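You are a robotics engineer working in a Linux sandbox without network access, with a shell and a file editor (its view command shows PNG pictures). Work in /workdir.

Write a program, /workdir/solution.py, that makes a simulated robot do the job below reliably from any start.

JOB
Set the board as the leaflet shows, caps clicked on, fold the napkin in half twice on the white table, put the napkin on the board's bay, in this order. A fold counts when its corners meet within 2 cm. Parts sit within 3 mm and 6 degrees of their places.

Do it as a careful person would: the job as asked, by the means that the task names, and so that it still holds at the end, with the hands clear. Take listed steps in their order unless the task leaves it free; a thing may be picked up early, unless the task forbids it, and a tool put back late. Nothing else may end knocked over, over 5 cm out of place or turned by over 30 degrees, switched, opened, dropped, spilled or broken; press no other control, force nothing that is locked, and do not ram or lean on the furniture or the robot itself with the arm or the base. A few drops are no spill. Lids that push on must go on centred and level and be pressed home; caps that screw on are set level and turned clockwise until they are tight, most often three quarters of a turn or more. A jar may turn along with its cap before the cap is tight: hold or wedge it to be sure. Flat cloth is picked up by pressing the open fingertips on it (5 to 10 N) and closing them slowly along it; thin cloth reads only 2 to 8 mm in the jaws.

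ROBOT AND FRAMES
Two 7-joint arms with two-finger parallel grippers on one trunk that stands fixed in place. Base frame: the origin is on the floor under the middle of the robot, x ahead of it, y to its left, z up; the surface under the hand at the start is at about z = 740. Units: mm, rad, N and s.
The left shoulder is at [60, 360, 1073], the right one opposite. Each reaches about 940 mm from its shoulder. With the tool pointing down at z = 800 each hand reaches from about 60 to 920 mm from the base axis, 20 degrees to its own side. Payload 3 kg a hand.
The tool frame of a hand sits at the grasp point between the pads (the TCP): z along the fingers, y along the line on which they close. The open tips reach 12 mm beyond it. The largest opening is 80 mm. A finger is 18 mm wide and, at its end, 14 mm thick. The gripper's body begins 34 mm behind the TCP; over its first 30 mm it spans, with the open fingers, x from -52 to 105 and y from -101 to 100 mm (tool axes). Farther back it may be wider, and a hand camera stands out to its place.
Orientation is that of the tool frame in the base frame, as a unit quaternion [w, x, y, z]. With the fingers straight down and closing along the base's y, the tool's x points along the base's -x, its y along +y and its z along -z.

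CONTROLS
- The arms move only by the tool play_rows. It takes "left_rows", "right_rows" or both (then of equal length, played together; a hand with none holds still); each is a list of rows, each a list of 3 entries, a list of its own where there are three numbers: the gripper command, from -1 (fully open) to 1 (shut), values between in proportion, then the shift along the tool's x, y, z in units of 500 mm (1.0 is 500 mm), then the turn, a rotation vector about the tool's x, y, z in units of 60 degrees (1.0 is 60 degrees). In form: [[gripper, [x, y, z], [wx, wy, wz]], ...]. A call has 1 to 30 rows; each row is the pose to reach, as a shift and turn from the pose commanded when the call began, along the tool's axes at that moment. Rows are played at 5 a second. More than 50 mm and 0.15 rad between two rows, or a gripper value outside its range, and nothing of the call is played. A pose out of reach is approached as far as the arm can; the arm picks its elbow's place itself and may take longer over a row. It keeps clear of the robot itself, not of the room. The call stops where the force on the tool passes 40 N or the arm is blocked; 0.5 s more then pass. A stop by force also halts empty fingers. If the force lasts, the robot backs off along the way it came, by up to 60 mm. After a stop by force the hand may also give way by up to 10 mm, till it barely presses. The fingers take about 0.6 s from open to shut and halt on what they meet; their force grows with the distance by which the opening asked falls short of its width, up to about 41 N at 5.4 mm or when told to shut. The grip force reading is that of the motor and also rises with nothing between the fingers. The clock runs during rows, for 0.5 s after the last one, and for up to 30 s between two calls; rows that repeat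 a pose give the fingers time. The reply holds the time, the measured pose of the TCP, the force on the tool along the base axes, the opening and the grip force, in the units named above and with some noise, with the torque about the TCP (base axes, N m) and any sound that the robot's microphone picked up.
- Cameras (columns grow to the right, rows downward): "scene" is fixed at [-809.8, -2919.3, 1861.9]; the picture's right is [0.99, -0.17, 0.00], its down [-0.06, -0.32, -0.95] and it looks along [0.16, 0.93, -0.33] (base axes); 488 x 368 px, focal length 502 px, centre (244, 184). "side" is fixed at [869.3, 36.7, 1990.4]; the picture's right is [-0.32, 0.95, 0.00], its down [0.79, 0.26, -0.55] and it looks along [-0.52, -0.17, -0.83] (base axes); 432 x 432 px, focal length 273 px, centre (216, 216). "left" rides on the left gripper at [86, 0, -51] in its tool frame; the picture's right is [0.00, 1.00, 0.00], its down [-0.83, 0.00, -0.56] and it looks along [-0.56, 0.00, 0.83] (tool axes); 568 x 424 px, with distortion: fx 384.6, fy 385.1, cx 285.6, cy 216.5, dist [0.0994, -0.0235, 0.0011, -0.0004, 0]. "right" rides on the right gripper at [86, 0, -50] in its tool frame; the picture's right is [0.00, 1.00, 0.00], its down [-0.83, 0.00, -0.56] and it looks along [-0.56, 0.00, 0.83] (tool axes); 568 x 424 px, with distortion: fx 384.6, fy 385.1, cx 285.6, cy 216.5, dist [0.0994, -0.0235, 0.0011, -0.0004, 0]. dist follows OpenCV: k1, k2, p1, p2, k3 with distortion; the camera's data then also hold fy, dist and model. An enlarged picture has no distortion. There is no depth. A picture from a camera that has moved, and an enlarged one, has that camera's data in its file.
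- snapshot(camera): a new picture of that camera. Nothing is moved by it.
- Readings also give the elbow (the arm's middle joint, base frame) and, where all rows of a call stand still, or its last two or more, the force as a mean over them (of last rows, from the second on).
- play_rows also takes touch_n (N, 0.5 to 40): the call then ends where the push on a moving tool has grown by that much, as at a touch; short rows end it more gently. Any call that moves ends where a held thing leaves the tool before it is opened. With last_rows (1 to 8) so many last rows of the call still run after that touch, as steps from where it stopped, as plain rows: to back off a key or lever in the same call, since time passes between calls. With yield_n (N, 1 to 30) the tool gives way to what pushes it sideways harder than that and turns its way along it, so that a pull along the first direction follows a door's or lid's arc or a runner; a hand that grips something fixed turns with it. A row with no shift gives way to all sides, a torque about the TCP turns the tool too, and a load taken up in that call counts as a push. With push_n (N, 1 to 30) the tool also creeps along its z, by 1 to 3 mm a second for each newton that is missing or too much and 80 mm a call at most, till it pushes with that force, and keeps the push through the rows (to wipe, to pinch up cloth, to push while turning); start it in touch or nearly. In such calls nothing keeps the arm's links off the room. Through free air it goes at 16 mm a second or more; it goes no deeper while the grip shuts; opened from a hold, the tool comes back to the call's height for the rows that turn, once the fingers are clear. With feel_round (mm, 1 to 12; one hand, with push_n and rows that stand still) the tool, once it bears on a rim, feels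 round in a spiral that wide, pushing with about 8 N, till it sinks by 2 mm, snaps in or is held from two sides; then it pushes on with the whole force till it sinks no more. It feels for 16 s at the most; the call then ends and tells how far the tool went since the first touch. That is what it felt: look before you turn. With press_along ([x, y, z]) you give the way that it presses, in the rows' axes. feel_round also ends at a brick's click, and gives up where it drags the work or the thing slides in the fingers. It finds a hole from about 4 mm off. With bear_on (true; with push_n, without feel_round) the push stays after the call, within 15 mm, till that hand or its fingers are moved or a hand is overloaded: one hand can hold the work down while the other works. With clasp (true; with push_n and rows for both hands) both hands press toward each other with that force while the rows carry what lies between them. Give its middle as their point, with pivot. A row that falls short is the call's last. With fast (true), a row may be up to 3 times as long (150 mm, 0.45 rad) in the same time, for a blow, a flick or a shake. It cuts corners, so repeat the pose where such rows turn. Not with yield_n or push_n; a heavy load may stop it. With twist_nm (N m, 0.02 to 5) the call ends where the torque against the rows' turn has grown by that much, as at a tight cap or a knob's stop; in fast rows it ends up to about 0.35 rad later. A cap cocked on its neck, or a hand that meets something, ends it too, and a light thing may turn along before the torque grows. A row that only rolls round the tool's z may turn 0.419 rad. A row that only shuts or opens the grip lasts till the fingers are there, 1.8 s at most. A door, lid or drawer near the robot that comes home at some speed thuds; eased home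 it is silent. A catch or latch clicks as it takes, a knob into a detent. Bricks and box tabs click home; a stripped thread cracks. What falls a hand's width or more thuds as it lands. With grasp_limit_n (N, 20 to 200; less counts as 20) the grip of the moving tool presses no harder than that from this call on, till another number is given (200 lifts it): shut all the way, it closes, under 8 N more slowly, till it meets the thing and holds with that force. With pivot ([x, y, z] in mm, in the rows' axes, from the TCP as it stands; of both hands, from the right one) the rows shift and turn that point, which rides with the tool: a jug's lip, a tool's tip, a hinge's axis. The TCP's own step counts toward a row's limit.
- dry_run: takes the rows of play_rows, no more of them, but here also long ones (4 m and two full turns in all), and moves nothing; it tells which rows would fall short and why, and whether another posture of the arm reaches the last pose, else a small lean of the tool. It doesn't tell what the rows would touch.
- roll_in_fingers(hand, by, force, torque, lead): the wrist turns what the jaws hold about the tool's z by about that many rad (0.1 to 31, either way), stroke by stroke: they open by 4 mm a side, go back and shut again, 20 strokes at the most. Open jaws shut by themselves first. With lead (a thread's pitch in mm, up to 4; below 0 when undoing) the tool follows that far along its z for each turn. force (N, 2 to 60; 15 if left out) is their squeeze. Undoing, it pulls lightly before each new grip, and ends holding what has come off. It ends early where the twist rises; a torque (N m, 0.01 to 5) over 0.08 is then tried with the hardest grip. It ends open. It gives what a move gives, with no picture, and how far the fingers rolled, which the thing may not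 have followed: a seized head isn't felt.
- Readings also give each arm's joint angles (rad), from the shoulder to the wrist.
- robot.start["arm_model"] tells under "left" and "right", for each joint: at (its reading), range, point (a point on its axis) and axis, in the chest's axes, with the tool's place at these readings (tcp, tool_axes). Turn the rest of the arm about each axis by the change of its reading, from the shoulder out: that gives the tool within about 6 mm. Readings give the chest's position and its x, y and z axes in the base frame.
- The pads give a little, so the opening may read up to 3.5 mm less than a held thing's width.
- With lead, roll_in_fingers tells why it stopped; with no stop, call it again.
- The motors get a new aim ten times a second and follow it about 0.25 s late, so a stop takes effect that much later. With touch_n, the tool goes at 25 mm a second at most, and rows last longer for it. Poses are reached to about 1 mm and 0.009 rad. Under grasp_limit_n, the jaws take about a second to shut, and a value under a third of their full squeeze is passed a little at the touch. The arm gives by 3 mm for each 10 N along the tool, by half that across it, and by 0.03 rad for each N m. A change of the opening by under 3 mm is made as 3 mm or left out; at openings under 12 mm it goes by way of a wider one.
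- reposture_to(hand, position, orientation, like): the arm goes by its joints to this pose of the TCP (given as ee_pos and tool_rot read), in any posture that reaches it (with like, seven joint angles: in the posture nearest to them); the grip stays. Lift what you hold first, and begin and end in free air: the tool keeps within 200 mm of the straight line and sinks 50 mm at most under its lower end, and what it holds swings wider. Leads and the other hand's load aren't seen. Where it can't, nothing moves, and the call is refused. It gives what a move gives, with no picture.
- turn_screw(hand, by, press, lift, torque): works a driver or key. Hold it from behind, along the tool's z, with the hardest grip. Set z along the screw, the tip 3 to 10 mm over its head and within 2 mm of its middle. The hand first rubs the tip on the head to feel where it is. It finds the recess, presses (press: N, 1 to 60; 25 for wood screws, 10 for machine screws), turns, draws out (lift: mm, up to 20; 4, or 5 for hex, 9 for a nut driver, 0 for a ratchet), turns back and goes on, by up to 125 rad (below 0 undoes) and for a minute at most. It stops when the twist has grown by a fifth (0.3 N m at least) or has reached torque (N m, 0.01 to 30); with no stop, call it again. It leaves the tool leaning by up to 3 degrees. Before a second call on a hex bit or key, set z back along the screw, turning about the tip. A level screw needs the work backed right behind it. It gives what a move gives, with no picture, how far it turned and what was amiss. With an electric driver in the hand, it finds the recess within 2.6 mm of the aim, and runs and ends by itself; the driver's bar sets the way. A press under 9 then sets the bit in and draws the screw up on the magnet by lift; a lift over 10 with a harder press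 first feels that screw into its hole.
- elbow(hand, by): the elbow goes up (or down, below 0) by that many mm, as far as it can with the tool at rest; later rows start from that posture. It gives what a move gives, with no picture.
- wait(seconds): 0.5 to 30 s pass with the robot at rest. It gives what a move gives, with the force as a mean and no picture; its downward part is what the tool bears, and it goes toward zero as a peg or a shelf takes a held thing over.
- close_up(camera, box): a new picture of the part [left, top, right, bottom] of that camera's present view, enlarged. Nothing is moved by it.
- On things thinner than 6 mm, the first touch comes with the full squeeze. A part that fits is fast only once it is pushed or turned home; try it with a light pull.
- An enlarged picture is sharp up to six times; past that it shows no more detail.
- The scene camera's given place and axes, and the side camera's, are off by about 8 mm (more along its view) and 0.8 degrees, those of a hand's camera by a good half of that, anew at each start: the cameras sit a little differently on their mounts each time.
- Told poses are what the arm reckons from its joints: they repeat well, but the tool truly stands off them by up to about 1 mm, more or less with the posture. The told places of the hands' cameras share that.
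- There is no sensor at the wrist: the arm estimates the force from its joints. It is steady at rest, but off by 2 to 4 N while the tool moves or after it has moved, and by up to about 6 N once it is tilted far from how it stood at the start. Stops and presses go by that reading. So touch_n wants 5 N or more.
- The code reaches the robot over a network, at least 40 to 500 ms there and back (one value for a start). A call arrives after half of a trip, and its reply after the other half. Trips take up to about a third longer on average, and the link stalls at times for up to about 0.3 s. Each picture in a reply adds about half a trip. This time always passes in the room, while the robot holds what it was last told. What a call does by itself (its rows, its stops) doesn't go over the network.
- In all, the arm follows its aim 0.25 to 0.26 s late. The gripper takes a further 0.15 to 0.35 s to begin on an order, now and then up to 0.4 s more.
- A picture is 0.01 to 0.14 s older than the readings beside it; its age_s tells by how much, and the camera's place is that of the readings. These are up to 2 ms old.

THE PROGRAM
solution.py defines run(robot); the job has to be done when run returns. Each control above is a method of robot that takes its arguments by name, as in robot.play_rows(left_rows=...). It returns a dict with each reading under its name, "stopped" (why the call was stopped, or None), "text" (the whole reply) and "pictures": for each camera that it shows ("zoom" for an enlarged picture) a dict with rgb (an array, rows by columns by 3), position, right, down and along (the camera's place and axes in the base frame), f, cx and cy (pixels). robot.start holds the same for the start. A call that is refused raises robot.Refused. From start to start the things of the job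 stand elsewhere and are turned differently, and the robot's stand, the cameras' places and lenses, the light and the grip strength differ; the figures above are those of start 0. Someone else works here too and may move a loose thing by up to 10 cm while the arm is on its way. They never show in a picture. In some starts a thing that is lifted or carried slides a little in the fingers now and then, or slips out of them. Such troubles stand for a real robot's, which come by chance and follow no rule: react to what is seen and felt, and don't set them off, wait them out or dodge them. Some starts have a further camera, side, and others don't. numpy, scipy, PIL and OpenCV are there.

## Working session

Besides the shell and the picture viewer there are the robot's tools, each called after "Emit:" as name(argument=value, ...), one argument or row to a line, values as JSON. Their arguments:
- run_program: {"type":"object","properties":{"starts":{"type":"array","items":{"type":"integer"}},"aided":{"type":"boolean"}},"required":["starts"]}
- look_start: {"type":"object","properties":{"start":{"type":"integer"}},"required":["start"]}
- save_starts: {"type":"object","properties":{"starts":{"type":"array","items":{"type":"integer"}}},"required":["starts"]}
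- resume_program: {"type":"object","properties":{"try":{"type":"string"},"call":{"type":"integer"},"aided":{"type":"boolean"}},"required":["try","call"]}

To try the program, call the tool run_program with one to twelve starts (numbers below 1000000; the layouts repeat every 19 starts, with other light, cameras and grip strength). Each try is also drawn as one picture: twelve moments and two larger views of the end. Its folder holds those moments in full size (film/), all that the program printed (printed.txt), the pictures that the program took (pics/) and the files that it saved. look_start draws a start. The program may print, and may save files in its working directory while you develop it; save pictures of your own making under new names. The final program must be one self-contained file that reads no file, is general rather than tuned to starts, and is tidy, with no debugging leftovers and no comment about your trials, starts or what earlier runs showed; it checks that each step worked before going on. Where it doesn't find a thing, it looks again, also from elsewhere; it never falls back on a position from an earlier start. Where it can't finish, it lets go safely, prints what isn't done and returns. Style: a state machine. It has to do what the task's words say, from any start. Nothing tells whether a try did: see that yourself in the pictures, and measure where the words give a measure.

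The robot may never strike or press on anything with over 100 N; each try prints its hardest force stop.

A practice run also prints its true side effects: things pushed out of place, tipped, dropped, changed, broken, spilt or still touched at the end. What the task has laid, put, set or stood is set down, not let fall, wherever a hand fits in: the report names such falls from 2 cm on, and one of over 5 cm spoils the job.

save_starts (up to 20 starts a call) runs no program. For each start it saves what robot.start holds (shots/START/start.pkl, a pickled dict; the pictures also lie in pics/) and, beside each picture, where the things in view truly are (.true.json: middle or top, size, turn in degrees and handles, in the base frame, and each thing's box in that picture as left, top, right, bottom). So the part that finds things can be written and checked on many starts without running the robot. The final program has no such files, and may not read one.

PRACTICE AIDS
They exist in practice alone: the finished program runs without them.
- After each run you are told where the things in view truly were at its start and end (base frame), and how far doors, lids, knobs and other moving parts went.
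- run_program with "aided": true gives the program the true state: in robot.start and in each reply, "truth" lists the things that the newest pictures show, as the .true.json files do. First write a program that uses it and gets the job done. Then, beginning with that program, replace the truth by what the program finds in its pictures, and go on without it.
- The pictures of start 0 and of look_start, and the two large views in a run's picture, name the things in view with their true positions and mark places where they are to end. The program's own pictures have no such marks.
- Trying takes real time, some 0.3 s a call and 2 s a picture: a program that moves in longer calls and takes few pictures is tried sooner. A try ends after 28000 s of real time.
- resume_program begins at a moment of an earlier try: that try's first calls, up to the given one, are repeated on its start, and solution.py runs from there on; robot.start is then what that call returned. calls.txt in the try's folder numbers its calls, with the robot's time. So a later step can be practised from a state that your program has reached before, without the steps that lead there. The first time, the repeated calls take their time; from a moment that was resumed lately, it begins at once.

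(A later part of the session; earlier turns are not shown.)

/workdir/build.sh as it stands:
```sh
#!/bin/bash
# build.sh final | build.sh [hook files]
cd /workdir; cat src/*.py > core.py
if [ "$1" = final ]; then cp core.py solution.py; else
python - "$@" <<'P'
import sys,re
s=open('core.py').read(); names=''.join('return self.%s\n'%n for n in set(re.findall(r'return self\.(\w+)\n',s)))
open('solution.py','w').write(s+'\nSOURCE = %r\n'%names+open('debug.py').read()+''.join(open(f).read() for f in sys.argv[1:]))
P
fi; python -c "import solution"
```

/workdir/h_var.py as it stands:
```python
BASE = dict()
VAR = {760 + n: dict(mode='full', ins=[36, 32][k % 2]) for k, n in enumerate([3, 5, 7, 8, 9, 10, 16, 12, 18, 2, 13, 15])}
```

Emit:
run_program(
  starts=[763,765,767,768,769,770,776,772,778,762,773,775],
  aided=true,
)

```text
start 763: the program ran to its end; ended at 784 s after 468 calls; force stops 0; side effects: none; picture: runs/040_start763/film.png
truly, at the start (base frame, mm): small martini glass middle [855.0, 405.0, 796.0], turned -81.0 degrees; copper cup middle [835.0, 103.0, 761.0], turned 161.0 degrees; olive dish middle [632.0, -213.0, 753.0], turned -172.0 degrees; vermouth atomiser middle [541.0, -228.0, 778.0], turned -148.0 degrees; small carafe middle [847.0, -214.0, 784.0], turned 24.0 degrees; carafe stopper middle [716.0, 207.0, 753.0], turned -82.0 degrees; atomiser cap middle [866.0, -131.0, 752.0], turned -118.0 degrees; napkin middle [628.0, 205.0, 740.0], its own corners [[495.0, 341.0, 741.0], [491.0, 81.0, 742.0], [754.0, 74.0, 741.0], [758.0, 334.0, 741.0]], 100% lying open; white table top [825.0, 510.0, 740.0], turned 90.0 degrees; board's bay top [600.0, -60.0, 753.0], turned -90.0 degrees; lemon bitters bottle middle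 [675.0, -395.0, 792.0], turned 12.0 degrees; orange dasher middle [614.0, -420.0, 772.0], turned 90.0 degrees; blue dust cap middle [562.0, -420.0, 757.0], turned 90.0 degrees; green dasher middle [614.0, -470.0, 772.0], turned 90.0 degrees; red dust cap middle [562.0, -470.0, 757.0], turned 90.0 degrees; plum bitters bottle middle [757.0, -395.0, 792.0], turned 12.0 degrees
truly, at the end (base frame, mm): small martini glass middle [797.0, 5.0, 809.0], turned -124.0 degrees; copper cup middle [798.0, -122.0, 774.0], turned 71.0 degrees; olive dish middle [738.0, -57.0, 766.0], turned 142.0 degrees; vermouth atomiser middle [731.0, -134.0, 791.0], turned -116.0 degrees; small carafe middle [798.0, -121.0, 801.0], turned 33.0 degrees; carafe stopper middle [798.0, -121.0, 846.0], turned -117.0 degrees; napkin middle [628.0, 205.0, 740.0], its own corners [[495.0, 341.0, 741.0], [491.0, 81.0, 742.0], [754.0, 74.0, 741.0], [758.0, 334.0, 741.0]], 100% lying open; white table top [825.0, 510.0, 740.0], turned 90.0 degrees; board's bay top [607.0, -62.0, 753.0], turned -89.0 degrees; purple dust cap middle [562.0, -570.0, 757.0], turned 90.0 degrees; orange dust cap middle [562.0, -620.0, 757.0], turned 90.0 degrees; yellow dust cap middle [562.0, -520.0, 757.0], turned 90.0 degrees; red dust cap middle [562.0, -470.0, 757.0], turned 90.0 degrees; red dasher middle [614.0, -570.0, 772.0], turned 90.0 degrees; blue dasher middle [614.0, -620.0, 772.0], turned 90.0 degrees; dasher holder middle [588.0, -545.0, 747.0], turned -90.0 degrees
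inspect: the cup did not stay where it was put
carry: the left hand cannot reach its goal
fetch: no hand gets at the cap
fetch: no hand gets at the cap
fetch: no hand gets at the cap
fetch: no hand gets at the cap
fetch: no hand gets at the cap
fetch: no hand gets at the cap
Not done: cap, napkin.

start 765: the program ran to its end; ended at 766 s after 462 calls; force stops 0; side effects: none; picture: runs/040_start765/film.png
truly, at the start (base frame, mm): small martini glass middle [817.0, 171.0, 796.0], turned 115.0 degrees; copper cup middle [769.0, -1.0, 761.0], turned -139.0 degrees; olive dish middle [547.0, -333.0, 753.0], turned -118.0 degrees; vermouth atomiser middle [438.0, -355.0, 778.0], turned -178.0 degrees; small carafe middle [777.0, -99.0, 784.0], turned 155.0 degrees; carafe stopper middle [727.0, 289.0, 752.0], turned 71.0 degrees; atomiser cap middle [782.0, 162.0, 752.0], turned 30.0 degrees; napkin middle [517.0, 113.0, 740.0], its own corners [[362.0, 224.0, 741.0], [402.0, -32.0, 742.0], [662.0, 5.0, 741.0], [622.0, 262.0, 741.0]], 100% lying open; white table top [725.0, 410.0, 740.0], turned 90.0 degrees; board's bay top [500.0, -160.0, 753.0], turned -90.0 degrees; martini board middle [565.0, -160.0, 751.0], turned -90.0 degrees; leaflet middle [937.0, -104.0, 873.0], turned -94.0 degrees; plum bitters bottle middle [657.0, -495.0, 792.0], turned 12.0 degrees; lemon bitters bottle middle [575.0, -495.0, 792.0], turned 12.0 degrees; orange bitters bottle middle [740.0, -495.0, 792.0], turned 0.0 degrees; small holder middle [717.0, 124.0, 746.0], turned -83.0 degrees
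truly, at the end (base frame, mm): small martini glass middle [690.0, -95.0, 809.0], turned 93.0 degrees; copper cup middle [690.0, -222.0, 774.0], turned -104.0 degrees; olive dish middle [631.0, -156.0, 766.0], turned -99.0 degrees; vermouth atomiser middle [623.0, -234.0, 791.0], turned -131.0 degrees; small carafe middle [692.0, -222.0, 801.0], turned 147.0 degrees; atomiser cap middle [624.0, -234.0, 824.0], turned -60.0 degrees; napkin middle [513.0, -149.0, 757.0], its own corners [[519.0, -65.0, 762.0], [518.0, -62.0, 764.0], [522.0, -68.0, 758.0], [527.0, -66.0, 760.0]], 27% lying open; white table top [725.0, 410.0, 740.0], turned 90.0 degrees; board's bay top [500.0, -160.0, 753.0], turned -90.0 degrees; red dust cap middle [462.0, -570.0, 757.0], turned 90.0 degrees; yellow dust cap middle [462.0, -620.0, 757.0], turned 90.0 degrees; green dasher middle [514.0, -570.0, 772.0], turned 90.0 degrees; blue dust cap middle [462.0, -520.0, 757.0], turned 90.0 degrees; purple dasher middle [514.0, -620.0, 772.0], turned 90.0 degrees; orange dasher middle [514.0, -520.0, 772.0], turned 90.0 degrees; purple dust cap middle [462.0, -670.0, 757.0], turned 90.0 degrees
The board is set and the napkin lies in its bay.

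start 767: the program ran to its end; ended at 657 s after 377 calls; force stops 1, the hardest at 40 N; side effects: none; picture: runs/040_start767/film.png
truly, at the start (base frame, mm): small martini glass middle [716.0, 170.0, 796.0], turned 74.0 degrees; copper cup middle [680.0, 8.0, 761.0], turned 87.0 degrees; olive dish middle [425.0, -388.0, 753.0], turned -1.0 degrees; vermouth atomiser middle [556.0, -375.0, 778.0], turned 139.0 degrees; small carafe middle [633.0, -383.0, 784.0], turned -142.0 degrees; napkin middle [406.0, 65.0, 740.0], its own corners [[285.0, 212.0, 741.0], [259.0, -47.0, 742.0], [520.0, -76.0, 741.0], [546.0, 182.0, 741.0]], 100% lying open; white table top [625.0, 360.0, 740.0], turned 90.0 degrees; board's bay top [400.0, -210.0, 753.0], turned -90.0 degrees; martini board middle [465.0, -210.0, 751.0], turned -90.0 degrees; leaflet middle [841.0, -189.0, 873.0], turned -93.0 degrees; orange bitters bottle middle [640.0, -545.0, 792.0], turned 0.0 degrees; plum bitters bottle middle [557.0, -545.0, 792.0], turned 12.0 degrees; small holder middle [603.0, 88.0, 746.0], turned -77.0 degrees; lemon bitters bottle middle [475.0, -545.0, 792.0], turned 12.0 degrees
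truly, at the end (base frame, mm): small martini glass middle [590.0, -145.0, 809.0], turned 46.0 degrees; copper cup middle [590.0, -271.0, 774.0], turned 111.0 degrees; olive dish middle [531.0, -205.0, 766.0], turned 11.0 degrees; vermouth atomiser middle [524.0, -283.0, 791.0], turned 175.0 degrees; small carafe middle [589.0, -271.0, 801.0], turned -130.0 degrees; atomiser cap middle [524.0, -283.0, 824.0], turned -172.0 degrees; napkin middle [397.0, -219.0, 758.0], its own corners [[384.0, -136.0, 757.0], [391.0, -132.0, 754.0], [392.0, -133.0, 755.0], [394.0, -138.0, 756.0]], 27% lying open; white table top [625.0, 360.0, 740.0], turned 90.0 degrees; board's bay top [400.0, -210.0, 753.0], turned -90.0 degrees; lemon bitters bottle middle [475.0, -545.0, 792.0], turned 12.0 degrees; orange dasher middle [414.0, -570.0, 772.0], turned 90.0 degrees; green dasher middle [414.0, -620.0, 772.0], turned 90.0 degrees; blue dust cap middle [362.0, -570.0, 757.0], turned 90.0 degrees; purple dasher middle [414.0, -670.0, 772.0], turned 90.0 degrees; red dust cap middle [362.0, -620.0, 757.0], turned 90.0 degrees; green t-shirt middle [454.0, 551.0, 753.0], its own corners (two of the hem, then the upper outer ends) [[648.0, 326.0, 742.0], [649.0, 746.0, 741.0], [329.0, 805.0, 752.0], [344.0, 318.0, 776.0]], the middle of its top edge [317.0, 562.0, 743.0], 45% lying open
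The board is set and the napkin lies in its bay.

start 768: the program ran to its end; ended at 364 s after 236 calls; force stops 0; side effects: none; picture: runs/040_start768/film.png
truly, at the start (base frame, mm): small martini glass middle [673.0, 282.0, 796.0], turned 179.0 degrees; copper cup middle [767.0, 4.0, 761.0], turned 90.0 degrees; olive dish middle [890.0, -330.0, 753.0], turned -113.0 degrees; vermouth atomiser middle [630.0, -324.0, 778.0], turned 69.0 degrees; small carafe middle [568.0, -312.0, 784.0], turned 20.0 degrees; carafe stopper middle [671.0, 9.0, 753.0], turned -179.0 degrees; atomiser cap middle [844.0, 197.0, 752.0], turned -22.0 degrees; napkin middle [578.0, 105.0, 740.0], its own corners [[445.0, 241.0, 741.0], [441.0, -19.0, 742.0], [704.0, -26.0, 741.0], [708.0, 234.0, 741.0]], 100% lying open; white table top [775.0, 410.0, 740.0], turned 90.0 degrees; board's bay top [550.0, -160.0, 753.0], turned -90.0 degrees; small holder middle [760.0, 104.0, 746.0], turned -90.0 degrees; martini board middle [615.0, -160.0, 751.0], turned -90.0 degrees; lemon bitters bottle middle [625.0, -495.0, 792.0], turned 12.0 degrees; orange dasher middle [564.0, -520.0, 772.0], turned 90.0 degrees; plum bitters bottle middle [707.0, -495.0, 792.0], turned 12.0 degrees
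truly, at the end (base frame, mm): small martini glass middle [739.0, -95.0, 809.0], turned 152.0 degrees; copper cup middle [740.0, -221.0, 774.0], turned 58.0 degrees; olive dish middle [890.0, -330.0, 753.0], turned -113.0 degrees; vermouth atomiser middle [630.0, -324.0, 778.0], turned 69.0 degrees; small carafe middle [739.0, -221.0, 801.0], turned 23.0 degrees; carafe stopper middle [739.0, -221.0, 846.0], turned 158.0 degrees; atomiser cap middle [844.0, 197.0, 752.0], turned -22.0 degrees; napkin middle [578.0, 105.0, 740.0], its own corners [[445.0, 241.0, 741.0], [441.0, -19.0, 742.0], [704.0, -26.0, 741.0], [708.0, 234.0, 741.0]], 100% lying open; white table top [775.0, 410.0, 740.0], turned 90.0 degrees; board's bay top [550.0, -160.0, 753.0], turned -90.0 degrees; red dust cap middle [512.0, -570.0, 757.0], turned 90.0 degrees; yellow dust cap middle [512.0, -620.0, 757.0], turned 90.0 degrees; blue dust cap middle [512.0, -520.0, 757.0], turned 90.0 degrees; purple dust cap middle [512.0, -670.0, 757.0], turned 90.0 degrees; green dasher middle [564.0, -570.0, 772.0], turned 90.0 degrees; purple dasher middle [564.0, -620.0, 772.0], turned 90.0 degrees
fetch: no hand gets at the dish
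fetch: no hand gets at the dish
fetch: no hand gets at the dish
fetch: no hand gets at the dish
fetch: no hand gets at the dish
fetch: no hand gets at the dish
Not done: dish, atomiser, cap, napkin.

start 769: the program ran to its end; ended at 398 s after 230 calls; force stops 0; side effects: none; picture: runs/040_start769/film.png
truly, at the start (base frame, mm): small martini glass middle [783.0, 268.0, 796.0], turned 31.0 degrees; copper cup middle [823.0, 58.0, 761.0], turned -90.0 degrees; olive dish middle [782.0, -268.0, 753.0], turned -37.0 degrees; vermouth atomiser middle [449.0, -250.0, 778.0], turned 120.0 degrees; small carafe middle [695.0, -263.0, 784.0], turned -151.0 degrees; carafe stopper middle [844.0, 170.0, 752.0], turned -175.0 degrees; atomiser cap middle [661.0, 191.0, 753.0], turned -168.0 degrees; napkin middle [578.0, 155.0, 740.0], its own corners [[445.0, 291.0, 741.0], [441.0, 31.0, 742.0], [704.0, 24.0, 741.0], [708.0, 284.0, 741.0]], 100% lying open; white table top [775.0, 460.0, 740.0], turned 90.0 degrees; board's bay top [550.0, -110.0, 753.0], turned -90.0 degrees; lemon bitters bottle middle [625.0, -445.0, 792.0], turned 12.0 degrees; martini board middle [615.0, -110.0, 751.0], turned -90.0 degrees; orange dasher middle [564.0, -470.0, 772.0], turned 90.0 degrees; plum bitters bottle middle [707.0, -445.0, 792.0], turned 12.0 degrees; blue dust cap middle [512.0, -470.0, 757.0], turned 90.0 degrees; orange bitters bottle middle [790.0, -445.0, 792.0], turned 0.0 degrees
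truly, at the end (base frame, mm): small martini glass middle [783.0, 268.0, 796.0], turned 31.0 degrees; copper cup middle [740.0, -171.0, 774.0], turned -125.0 degrees; olive dish middle [782.0, -268.0, 753.0], turned -37.0 degrees; vermouth atomiser middle [449.0, -250.0, 778.0], turned 120.0 degrees; small carafe middle [740.0, -171.0, 801.0], turned -144.0 degrees; carafe stopper middle [556.0, -112.0, 763.0], turned 141.0 degrees; napkin middle [578.0, 155.0, 740.0], its own corners [[445.0, 291.0, 741.0], [441.0, 31.0, 742.0], [704.0, 24.0, 741.0], [708.0, 284.0, 741.0]], 100% lying open; white table top [775.0, 460.0, 740.0], turned 90.0 degrees; yellow dust cap middle [512.0, -570.0, 757.0], turned 90.0 degrees; purple dust cap middle [512.0, -620.0, 757.0], turned 90.0 degrees; red dust cap middle [512.0, -520.0, 757.0], turned 90.0 degrees; orange dust cap middle [512.0, -670.0, 757.0], turned 90.0 degrees; purple dasher middle [564.0, -570.0, 772.0], turned 90.0 degrees; red dasher middle [564.0, -620.0, 772.0], turned 90.0 degrees; dasher holder middle [538.0, -595.0, 747.0], turned -90.0 degrees; green dasher middle [564.0, -520.0, 772.0], turned 90.0 degrees
grasp: the stopper is not under the fingers
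examine: the stopper is not where it was seen
approach: the stopper is not where it was seen
examine: the stopper is not where it was seen
fetch: no hand gets at the stopper
fetch: no hand gets at the stopper
fetch: no hand gets at the stopper
fetch: no hand gets at the stopper
fetch: no hand gets at the stopper
fetch: no hand gets at the stopper
Not done: stopper, glass, dish, atomiser, cap, napkin.

start 770: the program ran to its end; ended at 851 s after 438 calls; force stops 0; side effects: none; picture: runs/040_start770/film.png
truly, at the start (base frame, mm): small martini glass middle [777.0, 265.0, 796.0], turned -62.0 degrees; copper cup middle [772.0, -4.0, 761.0], turned 90.0 degrees; olive dish middle [559.0, -376.0, 753.0], turned -140.0 degrees; vermouth atomiser middle [779.0, -314.0, 778.0], turned -68.0 degrees; small carafe middle [703.0, -343.0, 784.0], turned -47.0 degrees; carafe stopper middle [820.0, 55.0, 752.0], turned 27.0 degrees; atomiser cap middle [630.0, -24.0, 752.0], turned 112.0 degrees; napkin middle [581.0, 178.0, 740.0], its own corners [[454.0, 320.0, 741.0], [438.0, 61.0, 742.0], [700.0, 41.0, 741.0], [716.0, 300.0, 741.0]], 100% lying open; white table top [775.0, 410.0, 740.0], turned 90.0 degrees; board's bay top [550.0, -160.0, 753.0], turned -90.0 degrees; martini board middle [615.0, -160.0, 751.0], turned -90.0 degrees; lemon bitters bottle middle [625.0, -495.0, 792.0], turned 12.0 degrees; orange dasher middle [564.0, -520.0, 772.0], turned 90.0 degrees; plum bitters bottle middle [707.0, -495.0, 792.0], turned 12.0 degrees; blue dust cap middle [512.0, -520.0, 757.0], turned 90.0 degrees; small holder middle [760.0, 104.0, 746.0], turned -90.0 degrees
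truly, at the end (base frame, mm): small martini glass middle [740.0, -95.0, 809.0], turned -88.0 degrees; copper cup middle [740.0, -221.0, 774.0], turned 5.0 degrees; olive dish middle [680.0, -154.0, 766.0], turned -142.0 degrees; vermouth atomiser middle [674.0, -233.0, 791.0], turned -6.0 degrees; small carafe middle [742.0, -221.0, 801.0], turned -37.0 degrees; atomiser cap middle [674.0, -233.0, 823.0], turned 28.0 degrees; napkin middle [571.0, -154.0, 756.0], its own corners [[588.0, -69.0, 760.0], [590.0, -65.0, 754.0], [589.0, -74.0, 755.0], [597.0, -74.0, 755.0]], 27% lying open; white table top [775.0, 410.0, 740.0], turned 90.0 degrees; board's bay top [550.0, -160.0, 753.0], turned -90.0 degrees; red dust cap middle [512.0, -570.0, 757.0], turned 90.0 degrees; yellow dust cap middle [512.0, -620.0, 757.0], turned 90.0 degrees; blue dust cap middle [512.0, -520.0, 757.0], turned 90.0 degrees; purple dust cap middle [512.0, -670.0, 757.0], turned 90.0 degrees; green dasher middle [564.0, -570.0, 772.0], turned 90.0 degrees; purple dasher middle [564.0, -620.0, 772.0], turned 90.0 degrees; orange dasher middle [564.0, -520.0, 772.0], turned 90.0 degrees
grasp: the dish is not under the fingers
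The board is set and the napkin lies in its bay.

start 776: the program ran to its end; ended at 215 s after 109 calls; force stops 0; side effects: none; picture: runs/040_start776/film.png
truly, at the start (base frame, mm): small martini glass middle [696.0, 199.0, 796.0], turned 175.0 degrees; copper cup middle [587.0, -7.0, 761.0], turned 92.0 degrees; olive dish middle [484.0, -321.0, 753.0], turned -49.0 degrees; vermouth atomiser middle [308.0, -356.0, 778.0], turned -62.0 degrees; small carafe middle [618.0, -333.0, 784.0], turned -51.0 degrees; atomiser cap middle [530.0, 204.0, 753.0], turned -122.0 degrees; napkin middle [428.0, 105.0, 740.0], its own corners [[295.0, 241.0, 741.0], [291.0, -19.0, 742.0], [554.0, -26.0, 741.0], [558.0, 234.0, 741.0]], 100% lying open; white table top [625.0, 410.0, 740.0], turned 90.0 degrees; board's bay top [400.0, -160.0, 753.0], turned -90.0 degrees; martini board middle [465.0, -160.0, 751.0], turned -90.0 degrees; small holder middle [610.0, 104.0, 746.0], turned -90.0 degrees; plum bitters bottle middle [557.0, -495.0, 792.0], turned 12.0 degrees; orange bitters bottle middle [640.0, -495.0, 792.0], turned 0.0 degrees; leaflet middle [768.0, -132.0, 873.0], turned -92.0 degrees; lemon bitters bottle middle [475.0, -495.0, 792.0], turned 12.0 degrees
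truly, at the end (base frame, mm): small martini glass middle [696.0, 199.0, 796.0], turned 175.0 degrees; copper cup middle [590.0, -221.0, 774.0], turned 28.0 degrees; olive dish middle [484.0, -321.0, 753.0], turned -49.0 degrees; vermouth atomiser middle [308.0, -356.0, 778.0], turned -62.0 degrees; small carafe middle [618.0, -333.0, 784.0], turned -51.0 degrees; napkin middle [428.0, 105.0, 740.0], its own corners [[295.0, 241.0, 741.0], [291.0, -19.0, 742.0], [554.0, -26.0, 741.0], [558.0, 234.0, 741.0]], 100% lying open; white table top [625.0, 410.0, 740.0], turned 90.0 degrees; board's bay top [400.0, -160.0, 753.0], turned -90.0 degrees; green dasher middle [414.0, -570.0, 772.0], turned 90.0 degrees; purple dasher middle [414.0, -620.0, 772.0], turned 90.0 degrees; lemon bitters bottle middle [475.0, -495.0, 792.0], turned 12.0 degrees; orange dasher middle [414.0, -520.0, 772.0], turned 90.0 degrees; red dust cap middle [362.0, -570.0, 757.0], turned 90.0 degrees; red dasher middle [414.0, -670.0, 772.0], turned 90.0 degrees; yellow dust cap middle [362.0, -620.0, 757.0], turned 90.0 degrees; green t-shirt middle [454.0, 601.0, 753.0], its own corners (two of the hem, then the upper outer ends) [[648.0, 376.0, 742.0], [649.0, 796.0, 741.0], [329.0, 855.0, 752.0], [344.0, 368.0, 776.0]], the middle of its top edge [317.0, 612.0, 743.0], 45% lying open
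fetch: no hand gets at the carafe
fetch: no hand gets at the carafe
fetch: no hand gets at the carafe
fetch: no hand gets at the carafe
fetch: no hand gets at the carafe
fetch: no hand gets at the carafe
Not done: carafe, stopper, glass, dish, atomiser, cap, napkin.

start 772: the program ran to its end; ended at 837 s after 524 calls; force stops 0; side effects: none; picture: runs/040_start772/film.png
truly, at the start (base frame, mm): small martini glass middle [813.0, 380.0, 796.0], turned -36.0 degrees; copper cup middle [639.0, 454.0, 761.0], turned 118.0 degrees; olive dish middle [650.0, -184.0, 753.0], turned 70.0 degrees; vermouth atomiser middle [487.0, -179.0, 778.0], turned -68.0 degrees; small carafe middle [782.0, -112.0, 784.0], turned 27.0 degrees; carafe stopper middle [611.0, 302.0, 753.0], turned 10.0 degrees; atomiser cap middle [621.0, 189.0, 753.0], turned -64.0 degrees; napkin middle [528.0, 255.0, 740.0], its own corners [[395.0, 391.0, 741.0], [391.0, 131.0, 742.0], [654.0, 124.0, 741.0], [658.0, 384.0, 741.0]], 100% lying open; white table top [725.0, 560.0, 740.0], turned 90.0 degrees; board's bay top [500.0, -10.0, 753.0], turned -90.0 degrees; martini board middle [565.0, -10.0, 751.0], turned -90.0 degrees; small holder middle [710.0, 254.0, 746.0], turned -90.0 degrees; lemon bitters bottle middle [575.0, -345.0, 792.0], turned 12.0 degrees; plum bitters bottle middle [657.0, -345.0, 792.0], turned 12.0 degrees; orange bitters bottle middle [740.0, -345.0, 792.0], turned 0.0 degrees
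truly, at the end (base frame, mm): small martini glass middle [815.0, 386.0, 796.0], turned -34.0 degrees; copper cup middle [674.0, -116.0, 774.0], turned 67.0 degrees; olive dish middle [650.0, -184.0, 753.0], turned 70.0 degrees; vermouth atomiser middle [487.0, -179.0, 778.0], turned -68.0 degrees; small carafe middle [676.0, -116.0, 801.0], turned 27.0 degrees; napkin middle [535.0, 272.0, 740.0], its own corners [[391.0, 395.0, 741.0], [409.0, 137.0, 742.0], [670.0, 152.0, 741.0], [653.0, 411.0, 741.0]], 100% lying open; white table top [725.0, 560.0, 740.0], turned 90.0 degrees; board's bay top [492.0, -35.0, 753.0], turned -96.0 degrees; orange dust cap middle [462.0, -570.0, 757.0], turned 90.0 degrees; blue dasher middle [514.0, -570.0, 772.0], turned 90.0 degrees; purple dust cap middle [462.0, -520.0, 757.0], turned 90.0 degrees; red dasher middle [514.0, -520.0, 772.0], turned 90.0 degrees; yellow dust cap middle [462.0, -470.0, 757.0], turned 90.0 degrees; purple dasher middle [514.0, -470.0, 772.0], turned 90.0 degrees; dasher holder middle [488.0, -495.0, 747.0], turned -90.0 degrees; juniper bitters bottle middle [560.0, -715.0, 792.0], turned 0.0 degrees
align: the board is not where it was
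align: the board is not where it was
align: the board is not where it was
align: the board is not where it was
align: the board is not where it was
align: the board is not where it was
align: the board is not where it was
align: the board is not where it was
align: the board is not where it was
align: the board is not where it was
align: the board is not where it was
align: the board is not where it was
Not done: glass, dish, atomiser, cap, napkin.

start 778: the program ran to its end; ended at 658 s after 348 calls; force stops 0; side effects: none; picture: runs/040_start778/film.png
truly, at the start (base frame, mm): small martini glass middle [757.0, 372.0, 796.0], turned 76.0 degrees; copper cup middle [750.0, 109.0, 761.0], turned 95.0 degrees; olive dish middle [524.0, -258.0, 753.0], turned 114.0 degrees; vermouth atomiser middle [830.0, -224.0, 778.0], turned -42.0 degrees; small carafe middle [685.0, -211.0, 784.0], turned -136.0 degrees; carafe stopper middle [667.0, 71.0, 752.0], turned 81.0 degrees; atomiser cap middle [837.0, 261.0, 752.0], turned 7.0 degrees; napkin middle [572.0, 264.0, 740.0], its own corners [[426.0, 386.0, 741.0], [448.0, 127.0, 742.0], [710.0, 146.0, 741.0], [688.0, 405.0, 741.0]], 100% lying open; white table top [775.0, 510.0, 740.0], turned 90.0 degrees; board's bay top [550.0, -60.0, 753.0], turned -90.0 degrees; martini board middle [615.0, -60.0, 751.0], turned -90.0 degrees; lemon bitters bottle middle [625.0, -395.0, 792.0], turned 12.0 degrees; plum bitters bottle middle [707.0, -395.0, 792.0], turned 12.0 degrees; orange bitters bottle middle [790.0, -395.0, 792.0], turned 0.0 degrees; leaflet middle [978.0, -10.0, 873.0], turned -92.0 degrees; small holder middle [760.0, 204.0, 746.0], turned -90.0 degrees
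truly, at the end (base frame, mm): small martini glass middle [740.0, 5.0, 809.0], turned 47.0 degrees; copper cup middle [740.0, -121.0, 774.0], turned 60.0 degrees; olive dish middle [682.0, -55.0, 766.0], turned 78.0 degrees; vermouth atomiser middle [673.0, -133.0, 791.0], turned -2.0 degrees; small carafe middle [741.0, -122.0, 801.0], turned -130.0 degrees; atomiser cap middle [673.0, -133.0, 824.0], turned -25.0 degrees; napkin middle [566.0, -58.0, 757.0], its own corners [[577.0, 25.0, 757.0], [585.0, 31.0, 754.0], [585.0, 23.0, 755.0], [593.0, 22.0, 755.0]], 27% lying open; white table top [775.0, 510.0, 740.0], turned 90.0 degrees; board's bay top [550.0, -60.0, 753.0], turned -90.0 degrees; purple dust cap middle [512.0, -570.0, 757.0], turned 90.0 degrees; orange dust cap middle [512.0, -620.0, 757.0], turned 90.0 degrees; yellow dust cap middle [512.0, -520.0, 757.0], turned 90.0 degrees; red dasher middle [564.0, -570.0, 772.0], turned 90.0 degrees; blue dasher middle [564.0, -620.0, 772.0], turned 90.0 degrees; purple dasher middle [564.0, -520.0, 772.0], turned 90.0 degrees; red dust cap middle [512.0, -470.0, 757.0], turned 90.0 degrees
The board is set and the napkin lies in its bay.

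start 762: the program ran to its end; ended at 627 s after 345 calls; force stops 0; side effects: none; picture: runs/040_start762/film.png
truly, at the start (base frame, mm): small martini glass middle [785.0, 134.0, 796.0], turned -175.0 degrees; copper cup middle [778.0, -26.0, 761.0], turned 86.0 degrees; olive dish middle [707.0, -414.0, 753.0], turned -30.0 degrees; vermouth atomiser middle [626.0, -387.0, 778.0], turned -37.0 degrees; small carafe middle [775.0, -312.0, 784.0], turned -162.0 degrees; carafe stopper middle [762.0, -199.0, 752.0], turned -86.0 degrees; atomiser cap middle [632.0, -71.0, 752.0], turned -122.0 degrees; napkin middle [508.0, 109.0, 740.0], its own corners [[383.0, 253.0, 741.0], [364.0, -6.0, 742.0], [626.0, -30.0, 741.0], [645.0, 230.0, 741.0]], 100% lying open; white table top [725.0, 360.0, 740.0], turned 90.0 degrees; board's bay top [500.0, -210.0, 753.0], turned -90.0 degrees; martini board middle [565.0, -210.0, 751.0], turned -90.0 degrees; small holder middle [710.0, 54.0, 746.0], turned -90.0 degrees; lemon bitters bottle middle [575.0, -545.0, 792.0], turned 12.0 degrees; blue dust cap middle [462.0, -570.0, 757.0], turned 90.0 degrees; orange dasher middle [514.0, -570.0, 772.0], turned 90.0 degrees; plum bitters bottle middle [657.0, -545.0, 792.0], turned 12.0 degrees
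truly, at the end (base frame, mm): small martini glass middle [690.0, -145.0, 809.0], turned 164.0 degrees; copper cup middle [691.0, -272.0, 774.0], turned 80.0 degrees; olive dish middle [632.0, -204.0, 766.0], turned 25.0 degrees; vermouth atomiser middle [623.0, -283.0, 791.0], turned -62.0 degrees; small carafe middle [692.0, -272.0, 801.0], turned -158.0 degrees; atomiser cap middle [623.0, -283.0, 823.0], turned 159.0 degrees; napkin middle [511.0, -196.0, 757.0], its own corners [[516.0, -112.0, 765.0], [518.0, -109.0, 766.0], [519.0, -116.0, 761.0], [525.0, -112.0, 764.0]], 27% lying open; white table top [725.0, 360.0, 740.0], turned 90.0 degrees; board's bay top [500.0, -210.0, 753.0], turned -90.0 degrees; blue dust cap middle [462.0, -570.0, 757.0], turned 90.0 degrees; red dust cap middle [462.0, -620.0, 757.0], turned 90.0 degrees; orange dasher middle [514.0, -570.0, 772.0], turned 90.0 degrees; green dasher middle [514.0, -620.0, 772.0], turned 90.0 degrees; yellow dust cap middle [462.0, -670.0, 757.0], turned 90.0 degrees; lemon bitters bottle middle [575.0, -545.0, 792.0], turned 12.0 degrees; purple dasher middle [514.0, -670.0, 772.0], turned 90.0 degrees
The board is set and the napkin lies in its bay.

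start 773: the program ran to its end; ended at 712 s after 386 calls; force stops 0; side effects: none; picture: runs/040_start773/film.png
truly, at the start (base frame, mm): small martini glass middle [751.0, 230.0, 796.0], turned 16.0 degrees; copper cup middle [781.0, -97.0, 761.0], turned -85.0 degrees; olive dish middle [721.0, -369.0, 753.0], turned -98.0 degrees; vermouth atomiser middle [473.0, -394.0, 778.0], turned 84.0 degrees; small carafe middle [647.0, -380.0, 784.0], turned 137.0 degrees; carafe stopper middle [798.0, 10.0, 752.0], turned -53.0 degrees; atomiser cap middle [597.0, 19.0, 753.0], turned 128.0 degrees; napkin middle [528.0, 55.0, 740.0], its own corners [[395.0, 191.0, 741.0], [391.0, -69.0, 742.0], [654.0, -76.0, 741.0], [658.0, 184.0, 741.0]], 100% lying open; white table top [725.0, 360.0, 740.0], turned 90.0 degrees; board's bay top [500.0, -210.0, 753.0], turned -90.0 degrees; martini board middle [565.0, -210.0, 751.0], turned -90.0 degrees; lemon bitters bottle middle [575.0, -545.0, 792.0], turned 12.0 degrees; small holder middle [710.0, 54.0, 746.0], turned -90.0 degrees; orange dasher middle [514.0, -570.0, 772.0], turned 90.0 degrees; plum bitters bottle middle [657.0, -545.0, 792.0], turned 12.0 degrees; orange bitters bottle middle [740.0, -545.0, 792.0], turned 0.0 degrees
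truly, at the end (base frame, mm): small martini glass middle [752.0, 229.0, 796.0], turned 17.0 degrees; copper cup middle [691.0, -271.0, 774.0], turned -92.0 degrees; olive dish middle [721.0, -369.0, 753.0], turned -98.0 degrees; vermouth atomiser middle [473.0, -394.0, 778.0], turned 84.0 degrees; small carafe middle [692.0, -271.0, 801.0], turned 147.0 degrees; carafe stopper middle [692.0, -271.0, 846.0], turned -22.0 degrees; atomiser cap middle [597.0, 19.0, 753.0], turned 128.0 degrees; napkin middle [528.0, 55.0, 740.0], its own corners [[395.0, 191.0, 741.0], [391.0, -69.0, 742.0], [654.0, -76.0, 741.0], [658.0, 184.0, 741.0]], 100% lying open; white table top [725.0, 360.0, 740.0], turned 90.0 degrees; board's bay top [500.0, -210.0, 753.0], turned -90.0 degrees; blue dust cap middle [462.0, -570.0, 757.0], turned 90.0 degrees; red dust cap middle [462.0, -620.0, 757.0], turned 90.0 degrees; orange dasher middle [514.0, -570.0, 772.0], turned 90.0 degrees; green dasher middle [514.0, -620.0, 772.0], turned 90.0 degrees; yellow dust cap middle [462.0, -670.0, 757.0], turned 90.0 degrees; lemon bitters bottle middle [575.0, -545.0, 792.0], turned 12.0 degrees
carry: it slipped out of the fingers
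carry: the left hand cannot reach its goal
fetch: the glass is not between the fingers
fetch: the glass is not between the fingers
examine: the glass is not where it was seen
examine: the glass is not where it was seen
examine: the glass is not where it was seen
approach: the glass is not where it was seen
examine: the glass is not where it was seen
search: the left hand cannot reach its goal
examine: the glass is not where it was seen
Not done: glass, dish, atomiser, cap, napkin.

start 775: the program ran to its end; ended at 506 s after 289 calls; force stops 0; side effects: none; picture: runs/040_start775/film.png
truly, at the start (base frame, mm): small martini glass middle [805.0, 214.0, 796.0], turned -99.0 degrees; copper cup middle [682.0, 279.0, 761.0], turned -130.0 degrees; olive dish middle [631.0, -314.0, 753.0], turned 82.0 degrees; vermouth atomiser middle [446.0, -314.0, 778.0], turned -17.0 degrees; small carafe middle [789.0, -329.0, 784.0], turned 131.0 degrees; carafe stopper middle [757.0, 6.0, 752.0], turned -134.0 degrees; atomiser cap middle [707.0, 86.0, 753.0], turned 8.0 degrees; napkin middle [578.0, 105.0, 740.0], its own corners [[445.0, 241.0, 741.0], [441.0, -19.0, 742.0], [704.0, -26.0, 741.0], [708.0, 234.0, 741.0]], 100% lying open; white table top [775.0, 410.0, 740.0], turned 90.0 degrees; board's bay top [550.0, -160.0, 753.0], turned -90.0 degrees; lemon bitters bottle middle [625.0, -495.0, 792.0], turned 12.0 degrees; martini board middle [615.0, -160.0, 751.0], turned -90.0 degrees; orange dasher middle [564.0, -520.0, 772.0], turned 90.0 degrees; plum bitters bottle middle [707.0, -495.0, 792.0], turned 12.0 degrees; orange bitters bottle middle [790.0, -495.0, 792.0], turned 0.0 degrees; small holder middle [760.0, 104.0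, 746.0], turned -90.0 degrees
truly, at the end (base frame, mm): small martini glass middle [805.0, 214.0, 796.0], turned -99.0 degrees; copper cup middle [740.0, -222.0, 774.0], turned 163.0 degrees; olive dish middle [631.0, -314.0, 753.0], turned 82.0 degrees; vermouth atomiser middle [446.0, -314.0, 778.0], turned -17.0 degrees; small carafe middle [740.0, -222.0, 801.0], turned 140.0 degrees; atomiser cap middle [707.0, 86.0, 753.0], turned 8.0 degrees; napkin middle [578.0, 105.0, 740.0], its own corners [[445.0, 241.0, 741.0], [441.0, -19.0, 742.0], [704.0, -26.0, 741.0], [708.0, 234.0, 741.0]], 100% lying open; white table top [775.0, 410.0, 740.0], turned 90.0 degrees; board's bay top [550.0, -160.0, 753.0], turned -90.0 degrees; red dust cap middle [512.0, -570.0, 757.0], turned 90.0 degrees; yellow dust cap middle [512.0, -620.0, 757.0], turned 90.0 degrees; blue dust cap middle [512.0, -520.0, 757.0], turned 90.0 degrees; purple dust cap middle [512.0, -670.0, 757.0], turned 90.0 degrees; green dasher middle [564.0, -570.0, 772.0], turned 90.0 degrees; purple dasher middle [564.0, -620.0, 772.0], turned 90.0 degrees; orange dasher middle [564.0, -520.0, 772.0], turned 90.0 degrees
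grasp: the stopper is not under the fingers
examine: the stopper is not where it was seen
examine: the stopper is not where it was seen
examine: the stopper is not where it was seen
examine: the stopper is not where it was seen
examine: the stopper is not where it was seen
examine: the stopper is not where it was seen
Not done: stopper, glass, dish, atomiser, cap, napkin.
```

```bash
cd /workdir; ls; wc -l src/*.py; cat src/h_var.py | head -40; cat src/build.sh
```

```text
all_truth.txt
base0.py
base1.py
build.sh
cal0.py
cl.py
core.py
cp.py
cs.py
cv.py
debug.py
dev.py
ds.py
ed.py
exp.py
exp2.py
exp3.py
exp4.py
exp5.py
exp6.py
exp7.py
exp8.py
exp9.py
exp_cloth.py
h_cloth.py
h_mix.py
h_track.py
h_var.py
lay.py
lg.sh
mont.py
mounts.pkl
par.py
pics
runs
shots
sn.py
solution.py
src
src_v2
src_v3
st.sh
start0
t1.py
t10.py
t11.py
t12.py
t13.py
t14.py
t15.py
t2.py
t3.py
t4.py
t5.py
t6.py
t7.py
t8.py
t9.py
t_cal.py
t_col.py
t_det.py
t_fit.py
t_ring.py
v
vl.py
zm.py
   58 src/00_head.py
  173 src/10_arms.py
   91 src/20_view.py
  149 src/30_board.py
  303 src/40_parts.py
  132 src/50_room.py
   63 src/60_cloth.py
  142 src/70_work.py
  468 src/75_setting.py
  184 src/80_folding.py
   53 src/90_job.py
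 1816 totalcat: src/h_var.py: No such file or directory
cat: src/build.sh: No such file or directory
```

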